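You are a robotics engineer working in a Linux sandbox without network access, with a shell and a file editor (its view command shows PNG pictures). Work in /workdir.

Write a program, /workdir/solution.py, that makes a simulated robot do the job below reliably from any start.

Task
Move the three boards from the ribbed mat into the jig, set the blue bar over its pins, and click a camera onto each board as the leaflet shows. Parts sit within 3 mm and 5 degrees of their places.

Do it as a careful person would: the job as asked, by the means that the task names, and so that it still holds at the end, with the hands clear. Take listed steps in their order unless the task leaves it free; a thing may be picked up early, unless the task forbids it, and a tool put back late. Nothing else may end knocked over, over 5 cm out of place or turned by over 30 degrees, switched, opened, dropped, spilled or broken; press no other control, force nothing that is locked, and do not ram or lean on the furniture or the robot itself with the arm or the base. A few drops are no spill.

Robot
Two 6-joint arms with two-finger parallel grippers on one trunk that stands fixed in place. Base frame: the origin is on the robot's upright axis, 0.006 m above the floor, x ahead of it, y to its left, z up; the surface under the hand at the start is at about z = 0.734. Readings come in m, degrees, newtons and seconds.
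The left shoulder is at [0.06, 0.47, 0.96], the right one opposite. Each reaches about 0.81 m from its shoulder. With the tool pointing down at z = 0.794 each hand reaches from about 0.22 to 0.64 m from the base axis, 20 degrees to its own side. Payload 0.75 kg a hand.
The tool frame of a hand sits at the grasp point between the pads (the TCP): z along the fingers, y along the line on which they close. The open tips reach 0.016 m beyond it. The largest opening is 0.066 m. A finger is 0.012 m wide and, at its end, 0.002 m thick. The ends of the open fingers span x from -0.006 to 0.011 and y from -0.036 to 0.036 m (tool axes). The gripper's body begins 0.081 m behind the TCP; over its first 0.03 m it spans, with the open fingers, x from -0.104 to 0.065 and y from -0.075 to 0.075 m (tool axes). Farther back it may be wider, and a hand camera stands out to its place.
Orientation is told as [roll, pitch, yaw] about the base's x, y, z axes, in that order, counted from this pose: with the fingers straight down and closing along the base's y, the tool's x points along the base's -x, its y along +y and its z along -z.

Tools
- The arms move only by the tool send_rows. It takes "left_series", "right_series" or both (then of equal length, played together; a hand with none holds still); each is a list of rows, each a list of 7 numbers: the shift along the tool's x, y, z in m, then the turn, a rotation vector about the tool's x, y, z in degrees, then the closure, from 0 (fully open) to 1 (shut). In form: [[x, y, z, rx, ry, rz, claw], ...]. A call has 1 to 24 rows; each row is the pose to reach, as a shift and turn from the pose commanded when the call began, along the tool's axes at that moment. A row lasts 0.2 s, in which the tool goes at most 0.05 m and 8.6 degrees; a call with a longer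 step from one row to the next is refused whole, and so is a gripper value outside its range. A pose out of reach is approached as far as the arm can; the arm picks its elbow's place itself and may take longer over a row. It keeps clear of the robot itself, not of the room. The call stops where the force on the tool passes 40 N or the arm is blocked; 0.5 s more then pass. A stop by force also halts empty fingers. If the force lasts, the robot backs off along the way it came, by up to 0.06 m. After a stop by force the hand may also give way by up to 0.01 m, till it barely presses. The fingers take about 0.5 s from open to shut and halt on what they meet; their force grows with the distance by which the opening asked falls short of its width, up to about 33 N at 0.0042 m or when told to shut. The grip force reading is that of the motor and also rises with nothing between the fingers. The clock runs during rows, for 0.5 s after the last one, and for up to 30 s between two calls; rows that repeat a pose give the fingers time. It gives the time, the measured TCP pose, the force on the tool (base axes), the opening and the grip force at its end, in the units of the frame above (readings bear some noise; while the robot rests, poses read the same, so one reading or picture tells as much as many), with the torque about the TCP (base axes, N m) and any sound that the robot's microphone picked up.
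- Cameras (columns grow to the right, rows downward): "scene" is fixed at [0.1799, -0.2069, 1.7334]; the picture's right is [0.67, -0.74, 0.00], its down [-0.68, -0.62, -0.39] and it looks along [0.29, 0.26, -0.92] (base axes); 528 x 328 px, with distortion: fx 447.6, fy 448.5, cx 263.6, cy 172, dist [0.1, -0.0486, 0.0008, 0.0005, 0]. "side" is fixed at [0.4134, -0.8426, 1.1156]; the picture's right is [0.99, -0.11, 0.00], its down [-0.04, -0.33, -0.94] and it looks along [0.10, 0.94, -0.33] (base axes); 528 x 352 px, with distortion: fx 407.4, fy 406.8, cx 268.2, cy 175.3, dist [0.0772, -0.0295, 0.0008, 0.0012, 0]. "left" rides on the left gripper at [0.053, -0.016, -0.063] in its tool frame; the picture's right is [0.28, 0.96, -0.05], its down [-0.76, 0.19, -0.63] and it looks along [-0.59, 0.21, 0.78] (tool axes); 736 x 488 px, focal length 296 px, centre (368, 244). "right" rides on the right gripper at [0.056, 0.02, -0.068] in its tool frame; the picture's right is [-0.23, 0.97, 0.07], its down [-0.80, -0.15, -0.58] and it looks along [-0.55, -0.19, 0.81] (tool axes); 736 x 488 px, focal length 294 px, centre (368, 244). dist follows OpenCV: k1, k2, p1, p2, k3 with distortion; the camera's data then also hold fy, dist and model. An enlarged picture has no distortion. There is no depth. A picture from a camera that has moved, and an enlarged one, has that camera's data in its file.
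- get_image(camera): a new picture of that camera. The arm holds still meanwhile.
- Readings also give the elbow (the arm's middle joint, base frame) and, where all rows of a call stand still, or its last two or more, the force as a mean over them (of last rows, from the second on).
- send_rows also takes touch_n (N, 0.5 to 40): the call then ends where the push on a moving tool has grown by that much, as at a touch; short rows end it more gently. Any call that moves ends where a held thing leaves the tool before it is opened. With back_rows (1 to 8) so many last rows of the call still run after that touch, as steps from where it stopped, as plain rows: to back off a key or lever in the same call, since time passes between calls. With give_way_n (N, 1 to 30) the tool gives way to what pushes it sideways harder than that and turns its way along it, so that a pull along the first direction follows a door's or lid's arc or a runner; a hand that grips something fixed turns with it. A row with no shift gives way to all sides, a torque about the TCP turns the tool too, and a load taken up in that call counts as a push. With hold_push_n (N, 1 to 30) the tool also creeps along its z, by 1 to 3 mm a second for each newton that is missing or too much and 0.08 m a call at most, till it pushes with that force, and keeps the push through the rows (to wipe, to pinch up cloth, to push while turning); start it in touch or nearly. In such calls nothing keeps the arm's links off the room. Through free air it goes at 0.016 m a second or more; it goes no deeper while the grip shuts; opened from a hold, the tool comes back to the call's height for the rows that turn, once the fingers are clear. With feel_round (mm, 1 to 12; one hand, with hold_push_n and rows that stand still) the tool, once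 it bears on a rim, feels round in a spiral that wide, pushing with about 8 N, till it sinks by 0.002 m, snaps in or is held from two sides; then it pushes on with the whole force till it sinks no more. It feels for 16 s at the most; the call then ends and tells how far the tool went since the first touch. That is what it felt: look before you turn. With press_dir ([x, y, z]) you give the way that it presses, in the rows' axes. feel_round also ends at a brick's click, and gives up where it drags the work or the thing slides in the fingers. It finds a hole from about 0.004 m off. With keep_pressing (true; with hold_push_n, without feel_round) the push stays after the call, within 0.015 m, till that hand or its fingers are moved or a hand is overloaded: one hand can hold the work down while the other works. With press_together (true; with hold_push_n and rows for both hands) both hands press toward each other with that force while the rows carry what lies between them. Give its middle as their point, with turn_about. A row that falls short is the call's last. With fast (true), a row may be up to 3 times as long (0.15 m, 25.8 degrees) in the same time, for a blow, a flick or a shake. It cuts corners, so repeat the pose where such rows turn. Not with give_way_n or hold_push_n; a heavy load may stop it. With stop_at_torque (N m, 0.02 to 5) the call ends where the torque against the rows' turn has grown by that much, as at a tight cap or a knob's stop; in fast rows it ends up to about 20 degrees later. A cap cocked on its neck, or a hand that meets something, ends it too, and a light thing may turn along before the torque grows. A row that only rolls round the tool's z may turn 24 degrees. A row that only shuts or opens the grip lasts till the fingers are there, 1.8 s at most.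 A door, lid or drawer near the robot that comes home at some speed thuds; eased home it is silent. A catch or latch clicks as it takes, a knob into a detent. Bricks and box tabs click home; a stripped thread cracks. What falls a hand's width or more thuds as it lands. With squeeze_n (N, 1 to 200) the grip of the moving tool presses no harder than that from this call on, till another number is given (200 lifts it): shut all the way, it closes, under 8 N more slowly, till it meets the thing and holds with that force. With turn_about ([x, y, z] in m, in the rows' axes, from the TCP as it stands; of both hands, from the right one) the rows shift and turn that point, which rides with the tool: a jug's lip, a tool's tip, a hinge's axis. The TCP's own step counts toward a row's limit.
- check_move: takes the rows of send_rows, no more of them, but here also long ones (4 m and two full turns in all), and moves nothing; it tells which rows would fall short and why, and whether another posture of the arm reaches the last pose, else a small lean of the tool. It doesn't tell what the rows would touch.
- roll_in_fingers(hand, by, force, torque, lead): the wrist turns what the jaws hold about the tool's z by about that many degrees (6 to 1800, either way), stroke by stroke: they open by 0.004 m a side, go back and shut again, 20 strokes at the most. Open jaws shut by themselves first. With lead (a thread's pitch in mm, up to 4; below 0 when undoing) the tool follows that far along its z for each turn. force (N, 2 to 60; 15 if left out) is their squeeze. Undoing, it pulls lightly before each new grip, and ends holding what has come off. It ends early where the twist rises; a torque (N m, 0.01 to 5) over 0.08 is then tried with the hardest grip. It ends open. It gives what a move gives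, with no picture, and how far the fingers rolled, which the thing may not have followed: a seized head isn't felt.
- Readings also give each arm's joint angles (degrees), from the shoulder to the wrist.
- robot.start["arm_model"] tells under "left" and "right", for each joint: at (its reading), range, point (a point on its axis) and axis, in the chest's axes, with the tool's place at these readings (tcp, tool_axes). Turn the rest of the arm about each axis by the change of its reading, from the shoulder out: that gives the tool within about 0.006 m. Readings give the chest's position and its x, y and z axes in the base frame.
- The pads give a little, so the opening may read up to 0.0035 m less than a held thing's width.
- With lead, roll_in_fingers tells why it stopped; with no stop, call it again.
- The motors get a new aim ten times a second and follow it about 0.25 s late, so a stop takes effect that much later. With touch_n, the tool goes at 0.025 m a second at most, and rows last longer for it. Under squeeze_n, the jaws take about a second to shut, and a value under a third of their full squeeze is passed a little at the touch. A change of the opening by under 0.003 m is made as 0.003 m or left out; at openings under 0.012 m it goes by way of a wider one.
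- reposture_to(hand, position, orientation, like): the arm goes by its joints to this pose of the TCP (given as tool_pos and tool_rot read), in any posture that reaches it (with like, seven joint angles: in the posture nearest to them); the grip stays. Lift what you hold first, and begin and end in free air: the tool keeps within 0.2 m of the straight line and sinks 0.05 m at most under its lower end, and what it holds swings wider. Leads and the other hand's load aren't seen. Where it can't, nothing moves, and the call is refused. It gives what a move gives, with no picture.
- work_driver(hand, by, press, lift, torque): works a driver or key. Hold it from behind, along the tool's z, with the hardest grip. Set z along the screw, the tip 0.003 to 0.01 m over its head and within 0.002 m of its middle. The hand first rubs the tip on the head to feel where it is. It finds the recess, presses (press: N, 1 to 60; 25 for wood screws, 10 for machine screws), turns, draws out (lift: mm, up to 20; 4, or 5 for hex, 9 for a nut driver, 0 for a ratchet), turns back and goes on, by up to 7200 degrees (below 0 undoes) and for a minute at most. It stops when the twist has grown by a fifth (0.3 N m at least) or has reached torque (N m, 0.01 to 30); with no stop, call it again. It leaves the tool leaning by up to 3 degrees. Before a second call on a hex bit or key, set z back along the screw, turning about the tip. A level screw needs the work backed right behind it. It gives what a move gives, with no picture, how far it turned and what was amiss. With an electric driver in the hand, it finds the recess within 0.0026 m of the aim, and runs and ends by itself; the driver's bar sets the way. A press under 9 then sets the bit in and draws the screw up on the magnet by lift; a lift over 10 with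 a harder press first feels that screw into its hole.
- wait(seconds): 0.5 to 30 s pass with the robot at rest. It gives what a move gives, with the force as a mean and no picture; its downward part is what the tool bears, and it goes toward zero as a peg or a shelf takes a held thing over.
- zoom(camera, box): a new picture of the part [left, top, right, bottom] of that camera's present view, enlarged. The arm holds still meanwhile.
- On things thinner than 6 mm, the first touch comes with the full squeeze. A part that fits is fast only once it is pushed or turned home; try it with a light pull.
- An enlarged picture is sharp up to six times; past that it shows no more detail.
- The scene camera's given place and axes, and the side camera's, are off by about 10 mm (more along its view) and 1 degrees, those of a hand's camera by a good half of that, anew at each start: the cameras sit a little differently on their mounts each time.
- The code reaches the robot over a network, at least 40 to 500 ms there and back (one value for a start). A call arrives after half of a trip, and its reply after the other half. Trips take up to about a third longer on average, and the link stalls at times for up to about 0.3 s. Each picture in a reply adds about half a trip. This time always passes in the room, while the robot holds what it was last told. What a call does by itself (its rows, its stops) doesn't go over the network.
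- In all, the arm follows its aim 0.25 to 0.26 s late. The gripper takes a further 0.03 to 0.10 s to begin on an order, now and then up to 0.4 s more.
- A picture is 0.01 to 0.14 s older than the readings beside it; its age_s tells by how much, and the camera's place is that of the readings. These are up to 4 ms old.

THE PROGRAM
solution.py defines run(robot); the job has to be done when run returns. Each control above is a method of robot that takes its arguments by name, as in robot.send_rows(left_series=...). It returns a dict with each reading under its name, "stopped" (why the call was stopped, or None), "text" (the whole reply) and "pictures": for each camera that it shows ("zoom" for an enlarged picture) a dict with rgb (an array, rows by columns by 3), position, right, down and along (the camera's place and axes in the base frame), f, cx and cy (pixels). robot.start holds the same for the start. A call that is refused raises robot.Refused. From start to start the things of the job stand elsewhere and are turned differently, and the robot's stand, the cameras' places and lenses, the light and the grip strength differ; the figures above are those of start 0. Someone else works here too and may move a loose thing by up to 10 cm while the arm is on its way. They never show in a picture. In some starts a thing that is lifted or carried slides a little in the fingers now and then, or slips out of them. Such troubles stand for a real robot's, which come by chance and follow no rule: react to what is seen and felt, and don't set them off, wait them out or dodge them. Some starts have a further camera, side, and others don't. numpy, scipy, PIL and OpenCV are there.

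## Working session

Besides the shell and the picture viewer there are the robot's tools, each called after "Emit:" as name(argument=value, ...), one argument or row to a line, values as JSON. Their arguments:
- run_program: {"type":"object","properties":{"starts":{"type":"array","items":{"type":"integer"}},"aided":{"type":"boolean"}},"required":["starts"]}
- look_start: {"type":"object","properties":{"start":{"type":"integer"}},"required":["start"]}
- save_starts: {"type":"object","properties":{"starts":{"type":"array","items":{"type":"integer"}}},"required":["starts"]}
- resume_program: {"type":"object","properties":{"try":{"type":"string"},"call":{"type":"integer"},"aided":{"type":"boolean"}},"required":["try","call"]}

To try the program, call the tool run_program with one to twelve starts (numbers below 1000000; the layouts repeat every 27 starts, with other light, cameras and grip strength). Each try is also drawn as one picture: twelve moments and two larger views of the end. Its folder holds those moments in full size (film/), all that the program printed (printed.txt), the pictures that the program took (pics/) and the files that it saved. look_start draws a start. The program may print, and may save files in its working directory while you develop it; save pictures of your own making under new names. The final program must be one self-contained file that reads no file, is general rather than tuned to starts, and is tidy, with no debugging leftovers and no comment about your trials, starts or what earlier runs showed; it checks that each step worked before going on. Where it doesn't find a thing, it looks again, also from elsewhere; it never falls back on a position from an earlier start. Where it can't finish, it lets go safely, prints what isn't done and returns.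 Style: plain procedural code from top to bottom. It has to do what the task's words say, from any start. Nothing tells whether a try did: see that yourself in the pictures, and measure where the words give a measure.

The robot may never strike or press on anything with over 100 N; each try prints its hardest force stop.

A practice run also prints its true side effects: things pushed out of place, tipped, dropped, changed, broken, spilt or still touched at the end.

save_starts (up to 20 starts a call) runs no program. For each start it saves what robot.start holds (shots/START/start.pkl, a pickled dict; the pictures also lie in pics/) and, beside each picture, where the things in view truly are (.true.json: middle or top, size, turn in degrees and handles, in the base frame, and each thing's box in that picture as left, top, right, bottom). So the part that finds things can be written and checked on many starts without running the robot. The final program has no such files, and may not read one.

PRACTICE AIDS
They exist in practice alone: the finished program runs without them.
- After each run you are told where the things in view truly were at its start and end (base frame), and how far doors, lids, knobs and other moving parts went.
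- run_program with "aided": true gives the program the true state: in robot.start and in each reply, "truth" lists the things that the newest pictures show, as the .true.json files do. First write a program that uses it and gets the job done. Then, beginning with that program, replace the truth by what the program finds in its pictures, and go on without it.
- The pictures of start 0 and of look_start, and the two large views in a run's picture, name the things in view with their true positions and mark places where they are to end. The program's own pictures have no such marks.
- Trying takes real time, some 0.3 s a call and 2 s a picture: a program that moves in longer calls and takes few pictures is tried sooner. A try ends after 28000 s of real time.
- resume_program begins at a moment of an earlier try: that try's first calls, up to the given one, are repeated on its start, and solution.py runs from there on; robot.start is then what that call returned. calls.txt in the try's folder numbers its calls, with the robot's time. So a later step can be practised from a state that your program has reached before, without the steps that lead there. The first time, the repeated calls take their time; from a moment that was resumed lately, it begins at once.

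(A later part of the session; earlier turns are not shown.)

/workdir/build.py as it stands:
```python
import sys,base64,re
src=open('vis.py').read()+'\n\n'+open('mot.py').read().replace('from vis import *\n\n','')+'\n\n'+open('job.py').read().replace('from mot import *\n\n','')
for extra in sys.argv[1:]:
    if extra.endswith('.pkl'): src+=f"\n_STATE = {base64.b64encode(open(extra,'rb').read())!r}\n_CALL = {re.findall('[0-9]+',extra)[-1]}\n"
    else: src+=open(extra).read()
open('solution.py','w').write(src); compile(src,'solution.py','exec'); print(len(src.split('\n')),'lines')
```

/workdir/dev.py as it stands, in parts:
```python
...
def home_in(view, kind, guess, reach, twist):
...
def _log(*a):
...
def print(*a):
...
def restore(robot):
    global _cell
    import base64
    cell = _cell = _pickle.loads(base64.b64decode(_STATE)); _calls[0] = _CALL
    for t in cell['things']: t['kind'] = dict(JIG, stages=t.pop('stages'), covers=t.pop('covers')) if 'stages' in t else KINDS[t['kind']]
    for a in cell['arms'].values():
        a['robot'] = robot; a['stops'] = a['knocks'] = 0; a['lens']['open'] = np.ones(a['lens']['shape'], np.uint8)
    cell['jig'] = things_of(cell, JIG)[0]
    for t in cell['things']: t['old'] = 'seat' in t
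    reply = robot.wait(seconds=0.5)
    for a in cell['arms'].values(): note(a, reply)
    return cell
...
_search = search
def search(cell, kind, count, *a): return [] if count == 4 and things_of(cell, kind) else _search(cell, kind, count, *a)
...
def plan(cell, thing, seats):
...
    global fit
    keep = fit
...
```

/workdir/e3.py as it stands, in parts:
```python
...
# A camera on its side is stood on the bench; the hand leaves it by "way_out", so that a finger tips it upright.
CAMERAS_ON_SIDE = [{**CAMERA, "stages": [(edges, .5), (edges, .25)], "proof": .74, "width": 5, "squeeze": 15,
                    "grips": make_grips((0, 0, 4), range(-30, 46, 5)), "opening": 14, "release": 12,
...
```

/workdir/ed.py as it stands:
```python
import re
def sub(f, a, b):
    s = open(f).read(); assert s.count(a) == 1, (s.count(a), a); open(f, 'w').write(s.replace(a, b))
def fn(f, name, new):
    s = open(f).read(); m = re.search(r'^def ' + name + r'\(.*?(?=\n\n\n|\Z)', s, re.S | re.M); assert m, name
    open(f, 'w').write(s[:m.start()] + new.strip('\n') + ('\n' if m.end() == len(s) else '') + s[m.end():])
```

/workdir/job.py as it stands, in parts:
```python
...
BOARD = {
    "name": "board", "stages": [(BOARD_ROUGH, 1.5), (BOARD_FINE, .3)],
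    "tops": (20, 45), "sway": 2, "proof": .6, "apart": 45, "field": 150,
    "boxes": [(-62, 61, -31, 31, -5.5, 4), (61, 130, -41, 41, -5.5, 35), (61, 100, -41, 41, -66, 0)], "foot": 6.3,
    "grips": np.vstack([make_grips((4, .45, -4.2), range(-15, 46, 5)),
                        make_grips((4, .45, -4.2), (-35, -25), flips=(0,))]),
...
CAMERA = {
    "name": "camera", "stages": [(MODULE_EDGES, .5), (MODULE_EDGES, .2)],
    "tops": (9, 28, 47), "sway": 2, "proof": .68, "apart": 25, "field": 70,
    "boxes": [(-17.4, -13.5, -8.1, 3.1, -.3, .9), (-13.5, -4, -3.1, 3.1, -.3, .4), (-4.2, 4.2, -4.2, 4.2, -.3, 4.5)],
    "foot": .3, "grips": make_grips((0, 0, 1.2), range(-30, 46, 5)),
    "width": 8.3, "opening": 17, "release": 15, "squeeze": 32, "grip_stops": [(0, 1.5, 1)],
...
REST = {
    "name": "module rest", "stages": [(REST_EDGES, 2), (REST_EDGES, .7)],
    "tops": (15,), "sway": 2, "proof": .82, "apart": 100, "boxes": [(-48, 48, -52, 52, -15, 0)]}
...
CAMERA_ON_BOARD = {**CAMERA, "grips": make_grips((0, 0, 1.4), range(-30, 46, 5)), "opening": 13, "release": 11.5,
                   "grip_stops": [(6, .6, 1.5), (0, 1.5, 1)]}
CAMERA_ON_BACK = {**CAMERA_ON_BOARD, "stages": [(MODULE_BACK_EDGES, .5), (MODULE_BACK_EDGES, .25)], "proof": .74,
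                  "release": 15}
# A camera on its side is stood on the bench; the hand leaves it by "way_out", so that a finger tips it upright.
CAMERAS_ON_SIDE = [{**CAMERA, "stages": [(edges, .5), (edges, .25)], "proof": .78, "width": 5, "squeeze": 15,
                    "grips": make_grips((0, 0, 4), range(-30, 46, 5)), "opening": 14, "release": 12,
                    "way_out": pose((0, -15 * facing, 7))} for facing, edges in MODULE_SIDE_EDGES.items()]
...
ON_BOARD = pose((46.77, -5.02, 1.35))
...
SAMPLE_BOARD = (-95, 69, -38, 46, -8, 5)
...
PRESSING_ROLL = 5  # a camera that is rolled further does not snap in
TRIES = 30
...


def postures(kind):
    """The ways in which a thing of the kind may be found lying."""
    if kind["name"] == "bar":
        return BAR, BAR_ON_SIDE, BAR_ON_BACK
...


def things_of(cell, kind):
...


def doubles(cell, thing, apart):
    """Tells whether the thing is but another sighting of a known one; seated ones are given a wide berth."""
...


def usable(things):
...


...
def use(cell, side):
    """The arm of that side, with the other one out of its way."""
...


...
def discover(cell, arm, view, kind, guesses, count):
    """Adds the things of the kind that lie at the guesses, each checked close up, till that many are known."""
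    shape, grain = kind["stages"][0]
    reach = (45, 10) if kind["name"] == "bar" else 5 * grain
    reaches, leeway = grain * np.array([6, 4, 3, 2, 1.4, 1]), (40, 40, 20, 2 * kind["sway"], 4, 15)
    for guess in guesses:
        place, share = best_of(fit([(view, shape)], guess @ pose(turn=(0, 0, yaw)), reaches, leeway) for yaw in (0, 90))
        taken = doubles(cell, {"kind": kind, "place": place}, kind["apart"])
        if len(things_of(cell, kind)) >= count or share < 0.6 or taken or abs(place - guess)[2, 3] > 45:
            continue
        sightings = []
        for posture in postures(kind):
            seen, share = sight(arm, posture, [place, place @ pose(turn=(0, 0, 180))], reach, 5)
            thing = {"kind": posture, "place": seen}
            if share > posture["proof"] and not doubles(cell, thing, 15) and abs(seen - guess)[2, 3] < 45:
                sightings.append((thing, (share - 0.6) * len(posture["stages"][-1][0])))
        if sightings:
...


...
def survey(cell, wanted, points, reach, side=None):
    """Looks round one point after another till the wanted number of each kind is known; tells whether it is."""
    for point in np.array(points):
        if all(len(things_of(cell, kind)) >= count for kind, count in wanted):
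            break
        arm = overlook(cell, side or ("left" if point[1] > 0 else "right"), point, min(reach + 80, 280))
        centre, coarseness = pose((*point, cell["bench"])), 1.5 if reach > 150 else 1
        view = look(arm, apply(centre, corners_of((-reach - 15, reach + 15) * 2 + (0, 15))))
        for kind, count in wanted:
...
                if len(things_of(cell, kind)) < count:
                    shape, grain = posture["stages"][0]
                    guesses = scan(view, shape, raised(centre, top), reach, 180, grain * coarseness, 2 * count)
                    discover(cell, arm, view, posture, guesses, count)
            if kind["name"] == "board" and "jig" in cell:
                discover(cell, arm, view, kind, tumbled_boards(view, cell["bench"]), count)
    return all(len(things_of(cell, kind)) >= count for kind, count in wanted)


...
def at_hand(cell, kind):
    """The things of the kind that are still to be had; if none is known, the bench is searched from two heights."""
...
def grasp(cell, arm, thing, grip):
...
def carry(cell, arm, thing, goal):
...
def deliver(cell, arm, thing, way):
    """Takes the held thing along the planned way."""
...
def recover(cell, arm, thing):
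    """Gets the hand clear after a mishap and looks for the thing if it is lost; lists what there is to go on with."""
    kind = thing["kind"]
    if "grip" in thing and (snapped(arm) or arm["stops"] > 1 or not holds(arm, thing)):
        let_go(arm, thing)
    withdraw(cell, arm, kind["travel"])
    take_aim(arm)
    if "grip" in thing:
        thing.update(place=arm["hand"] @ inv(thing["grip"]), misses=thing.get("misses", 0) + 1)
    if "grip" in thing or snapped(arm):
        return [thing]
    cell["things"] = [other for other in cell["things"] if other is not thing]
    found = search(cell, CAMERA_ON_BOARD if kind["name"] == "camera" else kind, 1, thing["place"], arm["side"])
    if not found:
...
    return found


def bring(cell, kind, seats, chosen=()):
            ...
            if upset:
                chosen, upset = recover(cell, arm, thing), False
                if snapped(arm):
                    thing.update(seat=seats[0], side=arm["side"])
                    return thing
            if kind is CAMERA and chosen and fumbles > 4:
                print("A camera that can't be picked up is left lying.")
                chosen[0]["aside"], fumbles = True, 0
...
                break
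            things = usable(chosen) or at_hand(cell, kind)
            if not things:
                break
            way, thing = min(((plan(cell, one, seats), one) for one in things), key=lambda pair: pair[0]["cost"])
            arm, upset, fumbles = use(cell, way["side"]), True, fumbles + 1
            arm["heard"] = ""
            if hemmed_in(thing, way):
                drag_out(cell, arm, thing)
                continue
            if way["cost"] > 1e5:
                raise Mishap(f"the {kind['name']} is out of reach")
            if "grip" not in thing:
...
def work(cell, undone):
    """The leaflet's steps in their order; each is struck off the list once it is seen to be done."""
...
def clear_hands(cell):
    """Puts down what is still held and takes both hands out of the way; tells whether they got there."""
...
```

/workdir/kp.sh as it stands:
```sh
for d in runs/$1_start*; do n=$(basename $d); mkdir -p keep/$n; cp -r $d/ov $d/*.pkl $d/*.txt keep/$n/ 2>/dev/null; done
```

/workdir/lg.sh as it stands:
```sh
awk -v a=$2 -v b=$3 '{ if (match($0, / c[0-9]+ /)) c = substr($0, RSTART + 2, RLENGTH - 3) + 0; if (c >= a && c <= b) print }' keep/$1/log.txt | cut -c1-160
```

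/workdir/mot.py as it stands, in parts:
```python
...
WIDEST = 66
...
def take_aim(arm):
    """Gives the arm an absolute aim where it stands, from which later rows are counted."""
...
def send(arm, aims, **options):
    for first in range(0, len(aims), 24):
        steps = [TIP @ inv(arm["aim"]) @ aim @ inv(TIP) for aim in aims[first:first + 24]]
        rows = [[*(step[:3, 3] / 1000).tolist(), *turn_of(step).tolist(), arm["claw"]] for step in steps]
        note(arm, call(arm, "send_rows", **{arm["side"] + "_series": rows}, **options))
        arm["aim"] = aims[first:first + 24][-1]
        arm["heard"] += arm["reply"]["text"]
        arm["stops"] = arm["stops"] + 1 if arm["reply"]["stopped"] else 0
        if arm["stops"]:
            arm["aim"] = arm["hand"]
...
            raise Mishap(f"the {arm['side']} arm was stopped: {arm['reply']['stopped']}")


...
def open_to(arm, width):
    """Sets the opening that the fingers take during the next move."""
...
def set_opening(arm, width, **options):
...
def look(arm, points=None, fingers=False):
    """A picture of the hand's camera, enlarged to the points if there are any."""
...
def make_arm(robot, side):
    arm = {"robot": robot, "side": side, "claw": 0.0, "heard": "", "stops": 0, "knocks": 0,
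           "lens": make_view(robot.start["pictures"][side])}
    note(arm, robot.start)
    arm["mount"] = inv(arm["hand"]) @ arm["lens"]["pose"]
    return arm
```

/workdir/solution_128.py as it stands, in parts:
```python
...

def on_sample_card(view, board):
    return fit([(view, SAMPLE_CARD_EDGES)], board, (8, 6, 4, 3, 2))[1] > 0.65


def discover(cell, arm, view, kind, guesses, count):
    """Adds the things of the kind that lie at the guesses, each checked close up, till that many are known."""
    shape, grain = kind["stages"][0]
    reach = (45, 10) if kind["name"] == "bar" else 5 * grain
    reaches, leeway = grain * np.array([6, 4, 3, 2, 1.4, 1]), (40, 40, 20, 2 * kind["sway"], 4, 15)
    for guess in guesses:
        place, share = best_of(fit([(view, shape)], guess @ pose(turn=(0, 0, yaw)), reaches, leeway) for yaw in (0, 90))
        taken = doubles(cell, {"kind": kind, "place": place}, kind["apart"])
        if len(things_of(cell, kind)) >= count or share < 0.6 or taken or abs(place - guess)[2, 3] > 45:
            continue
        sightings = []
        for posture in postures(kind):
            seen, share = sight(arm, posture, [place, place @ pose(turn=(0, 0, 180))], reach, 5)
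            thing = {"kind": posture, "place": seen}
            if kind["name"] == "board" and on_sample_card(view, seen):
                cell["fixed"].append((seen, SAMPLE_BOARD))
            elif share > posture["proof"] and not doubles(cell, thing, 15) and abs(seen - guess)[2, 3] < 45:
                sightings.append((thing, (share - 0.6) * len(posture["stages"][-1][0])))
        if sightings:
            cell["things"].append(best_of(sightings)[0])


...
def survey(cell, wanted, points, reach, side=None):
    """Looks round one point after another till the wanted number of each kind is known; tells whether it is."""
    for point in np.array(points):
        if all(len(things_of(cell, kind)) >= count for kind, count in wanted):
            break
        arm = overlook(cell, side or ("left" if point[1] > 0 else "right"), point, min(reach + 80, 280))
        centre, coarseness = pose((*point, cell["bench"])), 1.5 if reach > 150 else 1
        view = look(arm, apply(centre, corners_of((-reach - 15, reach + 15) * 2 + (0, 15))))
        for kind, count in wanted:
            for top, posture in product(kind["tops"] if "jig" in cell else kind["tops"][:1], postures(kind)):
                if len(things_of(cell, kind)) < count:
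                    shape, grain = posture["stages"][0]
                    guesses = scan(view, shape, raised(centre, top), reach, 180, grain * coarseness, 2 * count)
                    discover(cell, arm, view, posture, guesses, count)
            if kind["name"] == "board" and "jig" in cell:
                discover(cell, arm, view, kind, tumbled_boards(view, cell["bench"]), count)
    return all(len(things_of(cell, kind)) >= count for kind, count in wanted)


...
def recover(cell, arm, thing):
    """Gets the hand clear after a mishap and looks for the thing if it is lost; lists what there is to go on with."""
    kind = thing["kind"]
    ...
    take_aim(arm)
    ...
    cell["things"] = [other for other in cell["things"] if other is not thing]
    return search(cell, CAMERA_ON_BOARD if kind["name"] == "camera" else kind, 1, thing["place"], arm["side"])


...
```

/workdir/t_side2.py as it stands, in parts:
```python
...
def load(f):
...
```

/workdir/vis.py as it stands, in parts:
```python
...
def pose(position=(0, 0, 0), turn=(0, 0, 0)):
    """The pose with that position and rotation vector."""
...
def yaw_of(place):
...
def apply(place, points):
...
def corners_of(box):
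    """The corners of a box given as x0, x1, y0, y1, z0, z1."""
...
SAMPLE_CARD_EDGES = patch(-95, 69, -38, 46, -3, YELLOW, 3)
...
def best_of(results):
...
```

View /workdir/v/a.png

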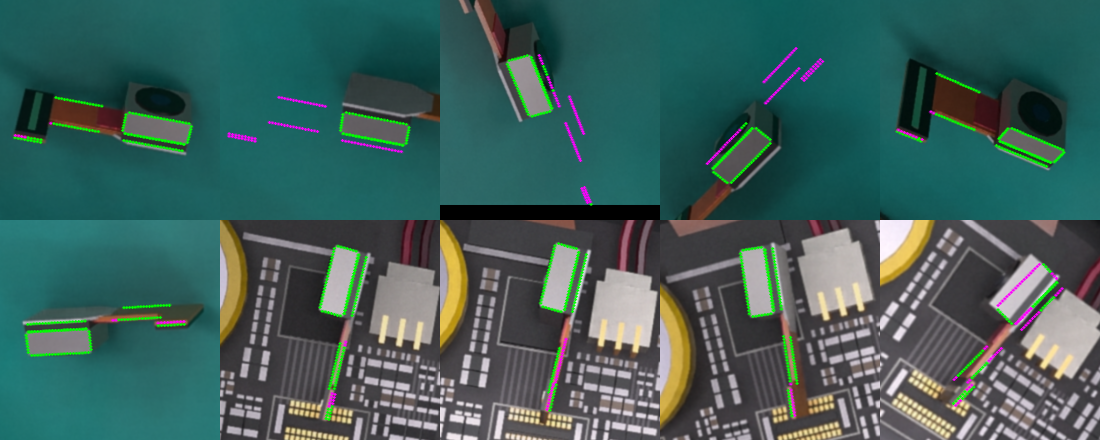

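```bash
cd /workdir && cat > e4.py <<'EOF'
from ed import sub, fn
sub('job.py', '''(edges, .25)], "proof": .74, "width": 5''', '''(edges, .25)], "proof": .78, "width": 5''')
sub('job.py', '''for top, posture in product(kind["tops"] if "jig" in cell else kind["tops"][:1], postures(kind)):''',
 '''for posture, top in product(postures(kind), kind["tops"] if "jig" in cell else kind["tops"][:1]):''')
fn('job.py', 'on_sample_card', '''
def sample_under(arm, view, thing):
    """The place of the sample, if the thing is seen to be its board or that board's camera."""
    board = thing["place"]
    if thing["kind"]["name"] == "camera":
        board = pose(board[:3, 3], (0, 0, yaw_of(board))) @ inv(ON_BOARD)
        view = look(arm, apply(board, corners_of(SAMPLE_BOARD) * 1.2))
    elif thing["kind"]["name"] != "board":
        return None
    return board if fit([(view, SAMPLE_CARD_EDGES)], board, (8, 6, 4, 3, 2))[1] > 0.65 else None
''')
sub('job.py', '''            if kind["name"] == "board" and on_sample_card(view, seen):
                cell["fixed"].append((seen, SAMPLE_BOARD))
            elif share > posture["proof"] and not doubles(cell, thing, 15) and abs(seen - guess)[2, 3] < 45:
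                sightings.append((thing, (share - 0.6) * len(posture["stages"][-1][0])))
        if sightings:
            cell["things"].append(best_of(sightings)[0])
''', '''            if share > posture["proof"] and not doubles(cell, thing, 15) and abs(seen - guess)[2, 3] < 45:
                sightings.append((thing, (share - 0.6) * len(posture["stages"][-1][0])))
        if sightings:
            admit(cell, arm, best_of(sightings)[0])
''')
fn('job.py', 'sample_under', '''
def admit(cell, arm, thing):
    """Adds the thing to those known, unless it is part of the sample, which is told by its card and left alone."""
    name, board = thing["kind"]["name"], thing["place"]
    if name == "camera":
        board = pose(board[:3, 3], (0, 0, yaw_of(board))) @ inv(ON_BOARD)
    if name in ("board", "camera"):
        view = look(arm, apply(board, 1.3 * corners_of(SAMPLE_BOARD)))
        if fit([(view, SAMPLE_CARD_EDGES)], board, (8, 6, 4, 3, 2))[1] > 0.65:
            cell["fixed"].append((board, SAMPLE_BOARD))
            return
    cell["things"].append(thing)
''')
sub('mot.py', '''        if arm["stops"]:
            arm["aim"] = arm["hand"]
''', '''        if arm["stops"]:
            arm["aim"] = arm["hand"]
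            arm["knocks"] += "force" in arm["reply"]["stopped"]
''')
sub('mot.py', '''"stops": 0,
''', '''"stops": 0, "knocks": 0,
''')
sub('dev.py', "a['stops'] = 0;", "a['stops'] = a['knocks'] = 0;")
sub('job.py', '''TRIES = 30
''', '''TRIES = 30
MOST_KNOCKS = 4  # stops by force; after more, going on is likelier to do harm than good
''')
sub('job.py', '''            things = usable(chosen) or at_hand(cell, kind)
            if not things:
                break
''', '''            if sum(one["knocks"] for one in cell["arms"].values()) > MOST_KNOCKS:
                break
            things = usable(chosen) or at_hand(cell, kind)
            if not things:
                break
''')
sub('job.py', '''    return search(cell, CAMERA_ON_BOARD if kind["name"] == "camera" else kind, 1, thing["place"], arm["side"])
''', '''    found = search(cell, kind, 1, thing["place"], arm["side"])
    if not found:
        print(f"A {kind['name']} was not found again near where it was lost.")
    return found
''')
sub('job.py', '''    return (kind, CAMERA_ON_BACK, *CAMERAS_ON_SIDE) if kind is CAMERA_ON_BOARD else (kind,)
''', '''    return (kind, CAMERA_ON_BACK, *CAMERAS_ON_SIDE) if kind is CAMERA_ON_BOARD else (kind,)
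''')
sub('job.py', '''    found = search(cell, kind, 1,''', '''    found = search(cell, CAMERA_ON_BOARD if kind["name"] == "camera" else kind, 1,''')
EOF
python e4.py && cat >> dev.py <<'EOF'
_admit = admit
def admit(cell, arm, thing):
    global fit
    keep = fit
    def fit(*a):
        r = keep(*a); _log(f"admit c{_calls[0]} {thing['kind']['name']} w{thing['kind'].get('width')} {thing['place'][:3, 3]} card q{r[1]:.2f}"); return r
    try: _admit(cell, arm, thing)
    finally: fit = keep
EOF
sed -i "s/if 'righted' in kind else 'B' if kind is CAMERA_ON_BACK/if 'righted' in kind or 'way_out' in kind else 'B' if kind is CAMERA_ON_BACK/; s/or 'righted' in kind or kind is CAMERA_ON_BACK else/or 'righted' in kind or 'way_out' in kind or kind is CAMERA_ON_BACK else/" dev.py
cat > x_side2.py <<'EOF'


def _run(robot):
    cell = restore(robot)
    for a in cell["arms"].values(): take_aim(a); open_to(a, WIDEST)
    undone = ["board 1", "board 2", "board 3", "the bar", "camera 1", "camera 2", "camera 3"]
    global bring
    inner, lost = bring, [(pose((574, -3, 757)), "left"), (pose((420, -230, 800)), "right")]
    def bring(cell, kind, seats, *a):
        if kind is CAMERA and lost:
            return inner(cell, kind, seats, _search(cell, CAMERA_ON_BOARD, 1, *lost.pop(0)))
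        return inner(cell, kind, seats, *a)
    try:
        work(cell, undone)
        print('Sample search', len(_search(cell, CAMERA_ON_BOARD, 1, pose((560, -470, 740)), "right")))
    except Mishap as mishap:
        print("Giving up, as", mishap)
    clear_hands(cell)
    print("Not done: " + ", ".join(undone) if undone else "Done.")
EOF
python build.py && python lint.py; python build.py dev.py keep/129_start2017/state352.pkl x_side2.py
```

```text
1620 lines
shadows facing in module_side
shadows edges in module_side
shadows edges in count_shown
shadows facing in silhouette
shadows facing in scan
shadows edges in shape_from
shadows edges in jog
shadows edges in home_in
shadows edges in sight
shadows edges in crosswise_edges
shadows facing in overlook
shadows edges in lookout
shadows edges in loaded_jig
unused {'run'}
1791 lines
```

Emit:
resume_program(
  try="128_start2017",
  call=545,
)

```text
start 2017: the program ran to its end; ended at 2018 s after 376 calls; force stops 0; side effects: none; picture: runs/130_start2017/film.png
truly, at the start (base frame, m): terminal board middle [0.577, 0.315, 0.75], turned 63.0 degrees; terminal board middle [0.566, 0.224, 0.75], turned 82.0 degrees; terminal board middle [0.567, 0.12, 0.75], turned -86.0 degrees; hold-down bar middle [0.298, -0.053, 0.739], turned 36.0 degrees; scanner camera module middle [0.551, -0.269, 0.748], turned -108.0 degrees; scanner camera module middle [0.538, -0.314, 0.748], turned -78.0 degrees; scanner camera module middle [0.603, -0.282, 0.748], turned -102.0 degrees; scanner camera module middle [0.592, -0.328, 0.748], turned 76.0 degrees; second receipt printer middle [0.471, 0.238, 0.755], turned to -12.9 degrees (shut 0.0, open 40.0); module rest middle [0.573, -0.297, 0.738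], turned -103.0 degrees
truly, at the end (base frame, m): terminal board middle [0.519, -0.081, 0.754], turned -96.0 degrees; terminal board middle [0.51, -0.171, 0.754], turned -95.0 degrees; terminal board middle [0.528, 0.012, 0.754], turned -96.0 degrees; hold-down bar middle [0.471, -0.075, 0.764], turned 84.0 degrees; scanner camera module middle [0.551, -0.269, 0.748], turned -108.0 degrees; scanner camera module middle [0.567, 0.001, 0.758], turned -96.0 degrees; scanner camera module middle [0.549, -0.183, 0.758], turned -95.0 degrees; scanner camera module middle [0.557, -0.092, 0.758], turned -95.0 degrees; module rest middle [0.573, -0.297, 0.738], turned -103.0 degrees
truly, parts that move: second receipt printer turns from 0 (shut) to 40 (open) degrees: -12.9 at the start, -12.9 to -0 on the way, -0 at the end; first receipt printer turns from 0 (shut) to 40 (open) degrees: -0 at the start, -0 to -0 on the way, -0 at the end; third receipt printer turns from 0 (shut) to 40 (open) degrees: -0 at the start, -0.5 to -0 on the way, -0 at the end
c389 the camera was not seen where it was expected
c411 the camera was not seen where it was expected
c727 Sample search 0
c728 Done.
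real 638 cpu 142
```

```bash
cd /workdir && sh kp.sh 130; sh lg.sh 130_start2017 352 460 | grep -v "^    nudge" | grep -vE "discover r2.5 q0\.[0-5]" | cut -c1-105 | head -48; echo ...; grep -E "^admit" keep/130_start2017/log.txt | tail -8; grep -E "camera5 " keep/130_start2017/log.txt | tail -12 | cut -c1-100
```

```text
  #1 c358 camera discover r2.5 q1.00 d[ 0.1  0.  -0.2] [ 0.1 -0.2  0. ]
admit c359 camera w8.3 [ 559.6 -268.4  747. ] card q0.10
  #2 c360 camera discover r2.5 q1.00 d[-0.   0.  -0.1] [ 0.2  0.6 -0.1]
admit c361 camera w8.3 [ 611.9 -281.1  746.7] card q0.17
  #5 c383 camera5 discover r2.5 q0.90 d[-0.1 -0.2  0. ] [-0.9  0.5 -2.1]
admit c384 camera w5 [578.7  -6.2 765.6] card q0.06
== state 384 camera cpu 18
plan camera [578.7  -6.2 765.6] cost 3.7 left lean 45 flip 
  #6 c387 camera5 approach r32 q0.88 d[-9.7 -1.8 -7.9] [-1.5  0.1 -1.4]
  #7 c389 camera5 approach r8 q0.41 d[-0.4  0.9  1.1] [-4.5  4.2 -4.9]
Trying again, as the camera was not seen where it was expected
  #8 c395 camera5 discover r2.5 q0.83 d[-0.2 -0.2  0.1] [-0.7  0.5 -2. ]
admit c396 camera w5 [579.3  -6.7 764.7] card q0.09
plan camera [579.3  -6.7 764.7] cost 3.9 left lean 45 flip 
  #9 c399 camera5 approach r32 q0.86 d[-12.   -0.9  -9.2] [-1.4  0.4 -1.8]
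  #10 c401 camera5 approach r8 q0.83 d[ 0.8  3.4 -0.9] [-1.3  0.7  0.1]
  #11 c403 camera5 approach r4 q0.86 d[0.3 1.8 0.2] [ 1.3  0.3 -0.6]
  #12 c407 camera5 approach r2 q0.85 d[0.6 0.6 0.1] [0.1 0.2 0. ]
  #13 c411 camera5 grasp r3 q0.42 d[-0.1 -1.2 -1.1] [-2.7 -0.2 -3.8]
Trying again, as the camera was not seen where it was expected
  #14 c418 camera5 discover r2.5 q0.88 d[-0.1 -0.2  0. ] [-0.9  0.6 -1.9]
admit c419 camera w5 [578.3  -6.2 765.9] card q0.08
plan camera [578.3  -6.2 765.9] cost 3.7 left lean 45 flip 
  #15 c422 camera5 approach r32 q0.89 d[-9.3 -1.9 -8.4] [-1.2  0.1 -1.4]
  #16 c424 camera5 approach r8 q0.96 d[ 0.9  2.5 -0.6] [-3.   0.4  0. ]
  #17 c426 camera5 approach r4 q0.84 d[0.5 2.  0.2] [ 2.5  0.1 -0.5]
  #18 c428 camera5 approach r2 q0.88 d[-0.   0.9  0. ] [ 0.2 -0.2  0.2]
  #19 c431 camera5 grasp r3 q0.84 d[0.1 0.6 0. ] [ 0.   0.2 -0.1]
  #20 c433 camera5 check_hold r(5, 1.2) q0.72 d[-0.6 -0.3  1.4] [-3.4  0.3  0.6]
    out c447 moved [-14.    0.4   6.6] F[1.6, 0.1, -2.9] w12.0 g0.0
    out c448 moved [ 0.3 -0.2 29.6] F[1.8, -0.3, -3.0] w12.0 g0.1
plan camera [384.6 300.4 728.8] cost 11.2 left lean 40 flip 
  #21 c451 camera approach r32 q1.00 d[ 3.4 -3.   3. ] [-0.5  0.1 -1.4]
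  #22 c453 camera approach r8 q1.00 d[-2.  -2.4 -1. ] [-1.6 -0.1 -0.3]
  #23 c455 camera approach r4 q1.00 d[-0.  -0.1 -0.4] [-0.4 -0.  -0.1]
  #24 c457 camera approach r2 q1.00 d[-0.5 -0.1 -0.1] [-0.2 -0.1 -0. ]
  #25 c460 camera grasp r3 q0.99 d[ 0.1 -0.3 -0.5] [-0.1 -0.1  0.1]
...
admit c643 camera w8.3 [ 603.3 -486.5  746.9] card q1.00
admit c648 camera w8.3 [ 602.5 -486.1  748.1] card q1.00
admit c669 camera w8.3 [ 604.6 -487.7  746. ] card q1.00
admit c674 camera w8.3 [ 604.2 -487.8  746.6] card q1.00
admit c679 camera w8.3 [ 603.7 -487.8  747.4] card q1.00
admit c699 camera w8.3 [ 604.2 -486.4  745.2] card q1.00
admit c704 camera w8.3 [ 604.2 -486.4  745.3] card q1.00
admit c709 camera w8.3 [ 604.2 -486.3  745.4] card q1.00
  #131 c703 camera5 discover r2.5 q0.40 d[-3.  -0.3  7.4] [   0.1   -6.4 -178.7]
  #134 c707 camera5 discover r2.5 q0.38 d[-1.6 -2.1 -0.1] [-0.2  0.4  3.5]
  #135 c708 camera5 discover r2.5 q0.41 d[-3.  -0.4  7.3] [   0.1   -6.6 -178.8]
  #137 c711 camera5 discover r2.5 q0.40 d[1.2 0.7 4.2] [  0.2  -8.6 170.5]
  #138 c712 camera5 discover r2.5 q0.53 d[ 1.  -4.2  9.8] [-3.1 -3.5 -4.3]
  #139 c715 camera5 discover r2.5 q0.67 d[ 6.6  0.6 -8.1] [-0.4 -2.2  4.6]
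  #140 c720 camera5 discover r2.5 q0.55 d[ 2.  -1.9 11.3] [ 5.  -0.4  1.8]
  #141 c723 camera5 discover r2.5 q0.47 d[-1.5  0.1  0. ] [ 0.6  0.2 -0.3]
  #142 c724 camera5 discover r2.5 q0.48 d[2.3 0.1 0.1] [ 1.  -0.   0.2]
  #143 c725 camera5 discover r2.5 q0.57 d[ 0.8 -7.8  8.8] [-4.1  0.6 -2.5]
  #144 c726 camera5 discover r2.5 q0.58 d[ 4.6 -1.   0. ] [-1.6  1.   0.4]
  #145 c727 camera5 discover r2.5 q0.56 d[-0.9  5.1 -6.5] [ 4.6 -0.2  2.4]
```

```bash
cd /workdir && cat > t_side3.py <<'EOF'
import pickle, re, sys
from job import *
data=[]
for run in sys.argv[1:]:
  for l in open(f'keep/{run}/log.txt'):
    m=re.match(r'\s+#(\d+) c\d+ camera5 (approach|grasp|check_hold)',l)
    if m:
        v,k,g,r,t,_,p,s=pickle.load(open(f'keep/{run}/ov/{m[1]}.pkl','rb'))
        v['rgb']=np.float32(cv2.imdecode(v['rgb'],1)); v['open']=cv2.imdecode(v['open'],0); data.append((m[1],v,k,g,r,t))
print('    ',' '.join(f'{d[0]:>3}' for d in data))
for name,gr,sway in (('base',(.5,.25),2),('sw1',(.5,.25),1),('sw.5',(.5,.25),.5),('fine',(.5,.15),1),('3st',(.5,.3,.15),1),('.35',(.35,.2),1)):
    print(name,' '.join(f"{100*home_in(v,{**k,'sway':sway,'stages':[(k['stages'][0][0],x) for x in gr]},g,r,t)[1]:3.0f}" for n,v,k,g,r,t in data))
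EOF
python t_side3.py 130_start2017; python mont.py v/a.png 2 0.55 keep/130_start2017/ov/{7,13}.jpg
```

```text
       6   7   9  10  11  12  13  15  16  17  18  19  20  42  43  44  45  46
base  88  41  86  83  86  85  43  89  96  84  88  85  72  94  84  84  86  84
sw1  89  34  86  81  82  85  45  89  84  85  88  84  72  94  82  84  86  84
sw.5  79  36  74  79  79  84  41  86  83  84  87  84  71  94  82  84  86  84
fine  89  27  86  79  81  81  33  89  79  80  82  81  69  94  81  82  82  79
3st  89  27  86  79  81  81  34  89  79  80  82  81  69  94  81  82  82  79
.35  89  79  86  79  82  82  80  88  80  83  83  81  70  94  82  82  82  79
```

View /workdir/v/a.png

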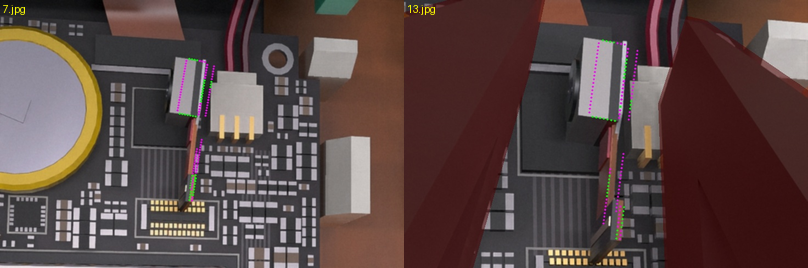

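```bash
cd /workdir && python - <<'EOF'
from ed import sub
sub('job.py','[(edges, .5), (edges, .25)], "proof": .78','[(edges, .35), (edges, .22)], "proof": .76')
EOF
python t_side2.py | awk '$3>0.72 {print}' | cut -c1-80; cat > x_slip2.py <<'EOF'


def _run(robot):
    cell = restore(robot)
    for a in cell["arms"].values(): take_aim(a); open_to(a, WIDEST)
    boards = [t for t in things_of(cell, BOARD) if 'seat' in t]; boards.sort(key=lambda t: -t['seat'][1, 3])
    seats = [boards[2]['seat'] @ ON_BOARD]
    _search(cell, CAMERA, 4, things_of(cell, REST)[0]['place'])
    rng = np.random.default_rng(3); chosen = []; drops = 0
    for _ in range(40):
        things = usable(chosen) or [t for t in usable(things_of(cell, CAMERA))]
        if not things or drops >= 16: break
        thing = things[0]; way = plan(cell, thing, seats); arm = use(cell, way['side']); arm['heard'] = ''
        try:
            if 'grip' not in thing: grasp(cell, arm, thing, way['grip'])
            if 'seat' not in way:
                deliver(cell, arm, thing, way); chosen = [thing]; continue
            drops += 1
            at = pose((rng.uniform(330, 400), rng.uniform(-340, -280), 740), (0, 0, rng.uniform(0, 60))) if drops < 11 else pose((rng.uniform(-45, -10), rng.uniform(-30, 50), 0)) @ cell['jig']['place'] @ seats[0]
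            carry(cell, arm, thing, at @ pose(turn=(rng.choice([-25, 25]) if drops < 11 else 0, 0, 0)))
            set_opening(arm, 20); what = f'drop {drops}'
        except Mishap as m: what = str(m)[:40]
        chosen = recover(cell, arm, thing)
        print('R', what, [(t['kind']['width'], t['kind'] is CAMERA_ON_BACK, t['kind'].get('way_out', np.eye(4))[1, 3].item(), t['place'][:3, 3].round().tolist()) for t in chosen])
    clear_hands(cell)
EOF
grep "state.*camera" keep/127_start1129/log.txt | head -1; python build.py dev.py keep/127_start1129/$(grep "state.*camera" keep/127_start1129/log.txt | head -1 | awk '{print "state"$3".pkl"}') x_slip2.py
```

```text
2017 559 0.93 [573.  -2. 768.] -7 | 0.85 [602. -26. 736.] -11 7s
2017 561 0.86 [579.  -6. 758.] -8 | 0.71 [ 567. -124.  739.] -84 7s
2017 569 0.91 [579.  -4. 766.] -7 | 0.72 [654. -22. 721.] -75 7s
2017 571 0.73 [498. -69. 752.] 88 | 0.71 [446. -91. 768.] -84 7s
2017 574 0.74 [509.  21. 752.] 87 | 0.68 [485.  46. 787.] -85 7s
2017 576 0.90 [580.  -6. 761.] -6 | 0.68 [ 664. -131.  714.] -76 7s
2017 605 0.94 [ 400. -233.  725.] 112 | 0.64 [ 399. -231.  726.] -67 6s
2016 622 0.73 [ 568. -332.  790.] -97 | 0.73 [ 567. -330.  781.] -90 7s
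2016 628 0.73 [ 524. -300.  762.] 84 | 0.68 [ 522. -314.  763.] -87 7s
2016 634 0.74 [ 523. -241.  762.] -92 | 0.64 [ 476. -202.  785.] -87 7s
== state 325 camera cpu 73
1797 lines
```

```bash
cd /workdir && cat x_slip2.py && wc -l solution.py job.py vis.py mot.py
```

```text
def _run(robot):
    cell = restore(robot)
    for a in cell["arms"].values(): take_aim(a); open_to(a, WIDEST)
    boards = [t for t in things_of(cell, BOARD) if 'seat' in t]; boards.sort(key=lambda t: -t['seat'][1, 3])
    seats = [boards[2]['seat'] @ ON_BOARD]
    _search(cell, CAMERA, 4, things_of(cell, REST)[0]['place'])
    rng = np.random.default_rng(3); chosen = []; drops = 0
    for _ in range(40):
        things = usable(chosen) or [t for t in usable(things_of(cell, CAMERA))]
        if not things or drops >= 16: break
        thing = things[0]; way = plan(cell, thing, seats); arm = use(cell, way['side']); arm['heard'] = ''
        try:
            if 'grip' not in thing: grasp(cell, arm, thing, way['grip'])
            if 'seat' not in way:
                deliver(cell, arm, thing, way); chosen = [thing]; continue
            drops += 1
            at = pose((rng.uniform(330, 400), rng.uniform(-340, -280), 740), (0, 0, rng.uniform(0, 60))) if drops < 11 else pose((rng.uniform(-45, -10), rng.uniform(-30, 50), 0)) @ cell['jig']['place'] @ seats[0]
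            carry(cell, arm, thing, at @ pose(turn=(rng.choice([-25, 25]) if drops < 11 else 0, 0, 0)))
            set_opening(arm, 20); what = f'drop {drops}'
        except Mishap as m: what = str(m)[:40]
        chosen = recover(cell, arm, thing)
        print('R', what, [(t['kind']['width'], t['kind'] is CAMERA_ON_BACK, t['kind'].get('way_out', np.eye(4))[1, 3].item(), t['place'][:3, 3].round().tolist()) for t in chosen])
    clear_hands(cell)
  1796 solution.py
   984 job.py
   391 vis.py
   244 mot.py
  3415 total
```

Emit:
resume_program(
  try="127_start1129",
  call=325,
)

```text
start 1129: the program ran to its end; ended at 1502 s after 406 calls; force stops 0; side effects: none; picture: runs/131_start1129/film.png
truly, at the start (base frame, m): terminal board middle [0.482, 0.271, 0.759], turned -90.0 degrees; terminal board middle [0.462, 0.185, 0.759], turned 88.0 degrees; terminal board middle [0.486, 0.076, 0.759], turned -88.0 degrees; hold-down bar middle [0.354, -0.195, 0.748], turned 99.0 degrees; scanner camera module middle [0.467, -0.359, 0.757], turned 31.0 degrees; scanner camera module middle [0.418, -0.385, 0.757], turned -141.0 degrees; scanner camera module middle [0.488, -0.402, 0.757], turned 14.0 degrees; scanner camera module middle [0.445, -0.427, 0.757], turned -152.0 degrees; second receipt printer middle [0.366, 0.189, 0.764], turned to -12.9 degrees (shut 0.0, open 40.0); module rest middle [0.455, -0.392, 0.747], turned -151.0 degrees; ribbed foam mat middle [0.512, 0.178, 0.747], turned -91.0 degrees; third receipt printer middle [0.58, 0.079, 0.772], turned to -0.0 degrees (shut 0.0, open 40.0); first receipt printer middle [0.577, 0.27, 0.772], turned to -0.0 degrees (shut 0.0, open 40.0); carton of sim holders middle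 [0.702, -0.552, 0.877], turned -78.0 degrees; camera leaflet middle [0.779, -0.221, 0.872], turned -102.0 degrees; carton of aerial films middle [0.7, -0.548, 0.822], turned -73.0 degrees
truly, at the end (base frame, m): terminal board middle [0.496, -0.256, 0.763], turned -103.0 degrees; terminal board middle [0.539, -0.077, 0.763], turned -103.0 degrees; terminal board middle [0.517, -0.167, 0.763], turned -103.0 degrees; hold-down bar middle [0.471, -0.155, 0.773], turned -103.0 degrees; scanner camera module middle [0.343, -0.251, 0.742], turned 92.0 degrees; scanner camera module middle [0.456, -0.415, 0.75], turned -123.0 degrees; scanner camera module middle [0.384, -0.082, 0.742], turned 2.0 degrees; scanner camera module middle [0.361, -0.176, 0.742], turned 92.0 degrees; module rest middle [0.454, -0.393, 0.747], turned -151.0 degrees; carton of sim holders middle [0.702, -0.552, 0.877], turned -78.0 degrees; first receipt printer middle [0.588, -0.28, 0.776], turned to -0.0 degrees (shut 0.0, open 40.0); carton of aerial films middle [0.7, -0.548, 0.822], turned -73.0 degrees; carton of coin cells middle [0.699, -0.545, 0.767], turned -68.0 degrees
truly, parts that move: second receipt printer turns from 0 (shut) to 40 (open) degrees: -12.9 at the start, -85 to 0.3 on the way, -0 at the end; third receipt printer turns from 0 (shut) to 40 (open) degrees: -0 at the start, -85 to -0 on the way, -0 at the end; first receipt printer turns from 0 (shut) to 40 (open) degrees: -0 at the start, -85 to 0.3 on the way, -0 at the end
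c378 R drop 1 [(8.3, True, 0.0, [347.0, -364.0, 748.0])]
c408 A camera was put aside.
c436 R drop 2 [(8.3, True, 0.0, [338.0, -354.0, 748.0])]
c463 A camera was put aside.
c494 R drop 3 [(8.3, False, 0.0, [345.0, -340.0, 744.0])]
c525 R drop 4 [(8.3, True, 0.0, [376.0, -347.0, 749.0])]
c553 A camera was put aside.
c586 R drop 5 [(8.3, False, 0.0, [394.0, -320.0, 743.0])]
c618 R drop 6 [(5, False, -15.0, [375.0, -356.0, 739.0])]
c675 R drop 7 [(8.3, False, 0.0, [402.0, -356.0, 742.0])]
c703 R drop 8 [(8.3, True, 0.0, [381.0, -347.0, 748.0])]
c729 A camera was put aside.
real 546 cpu 76
```

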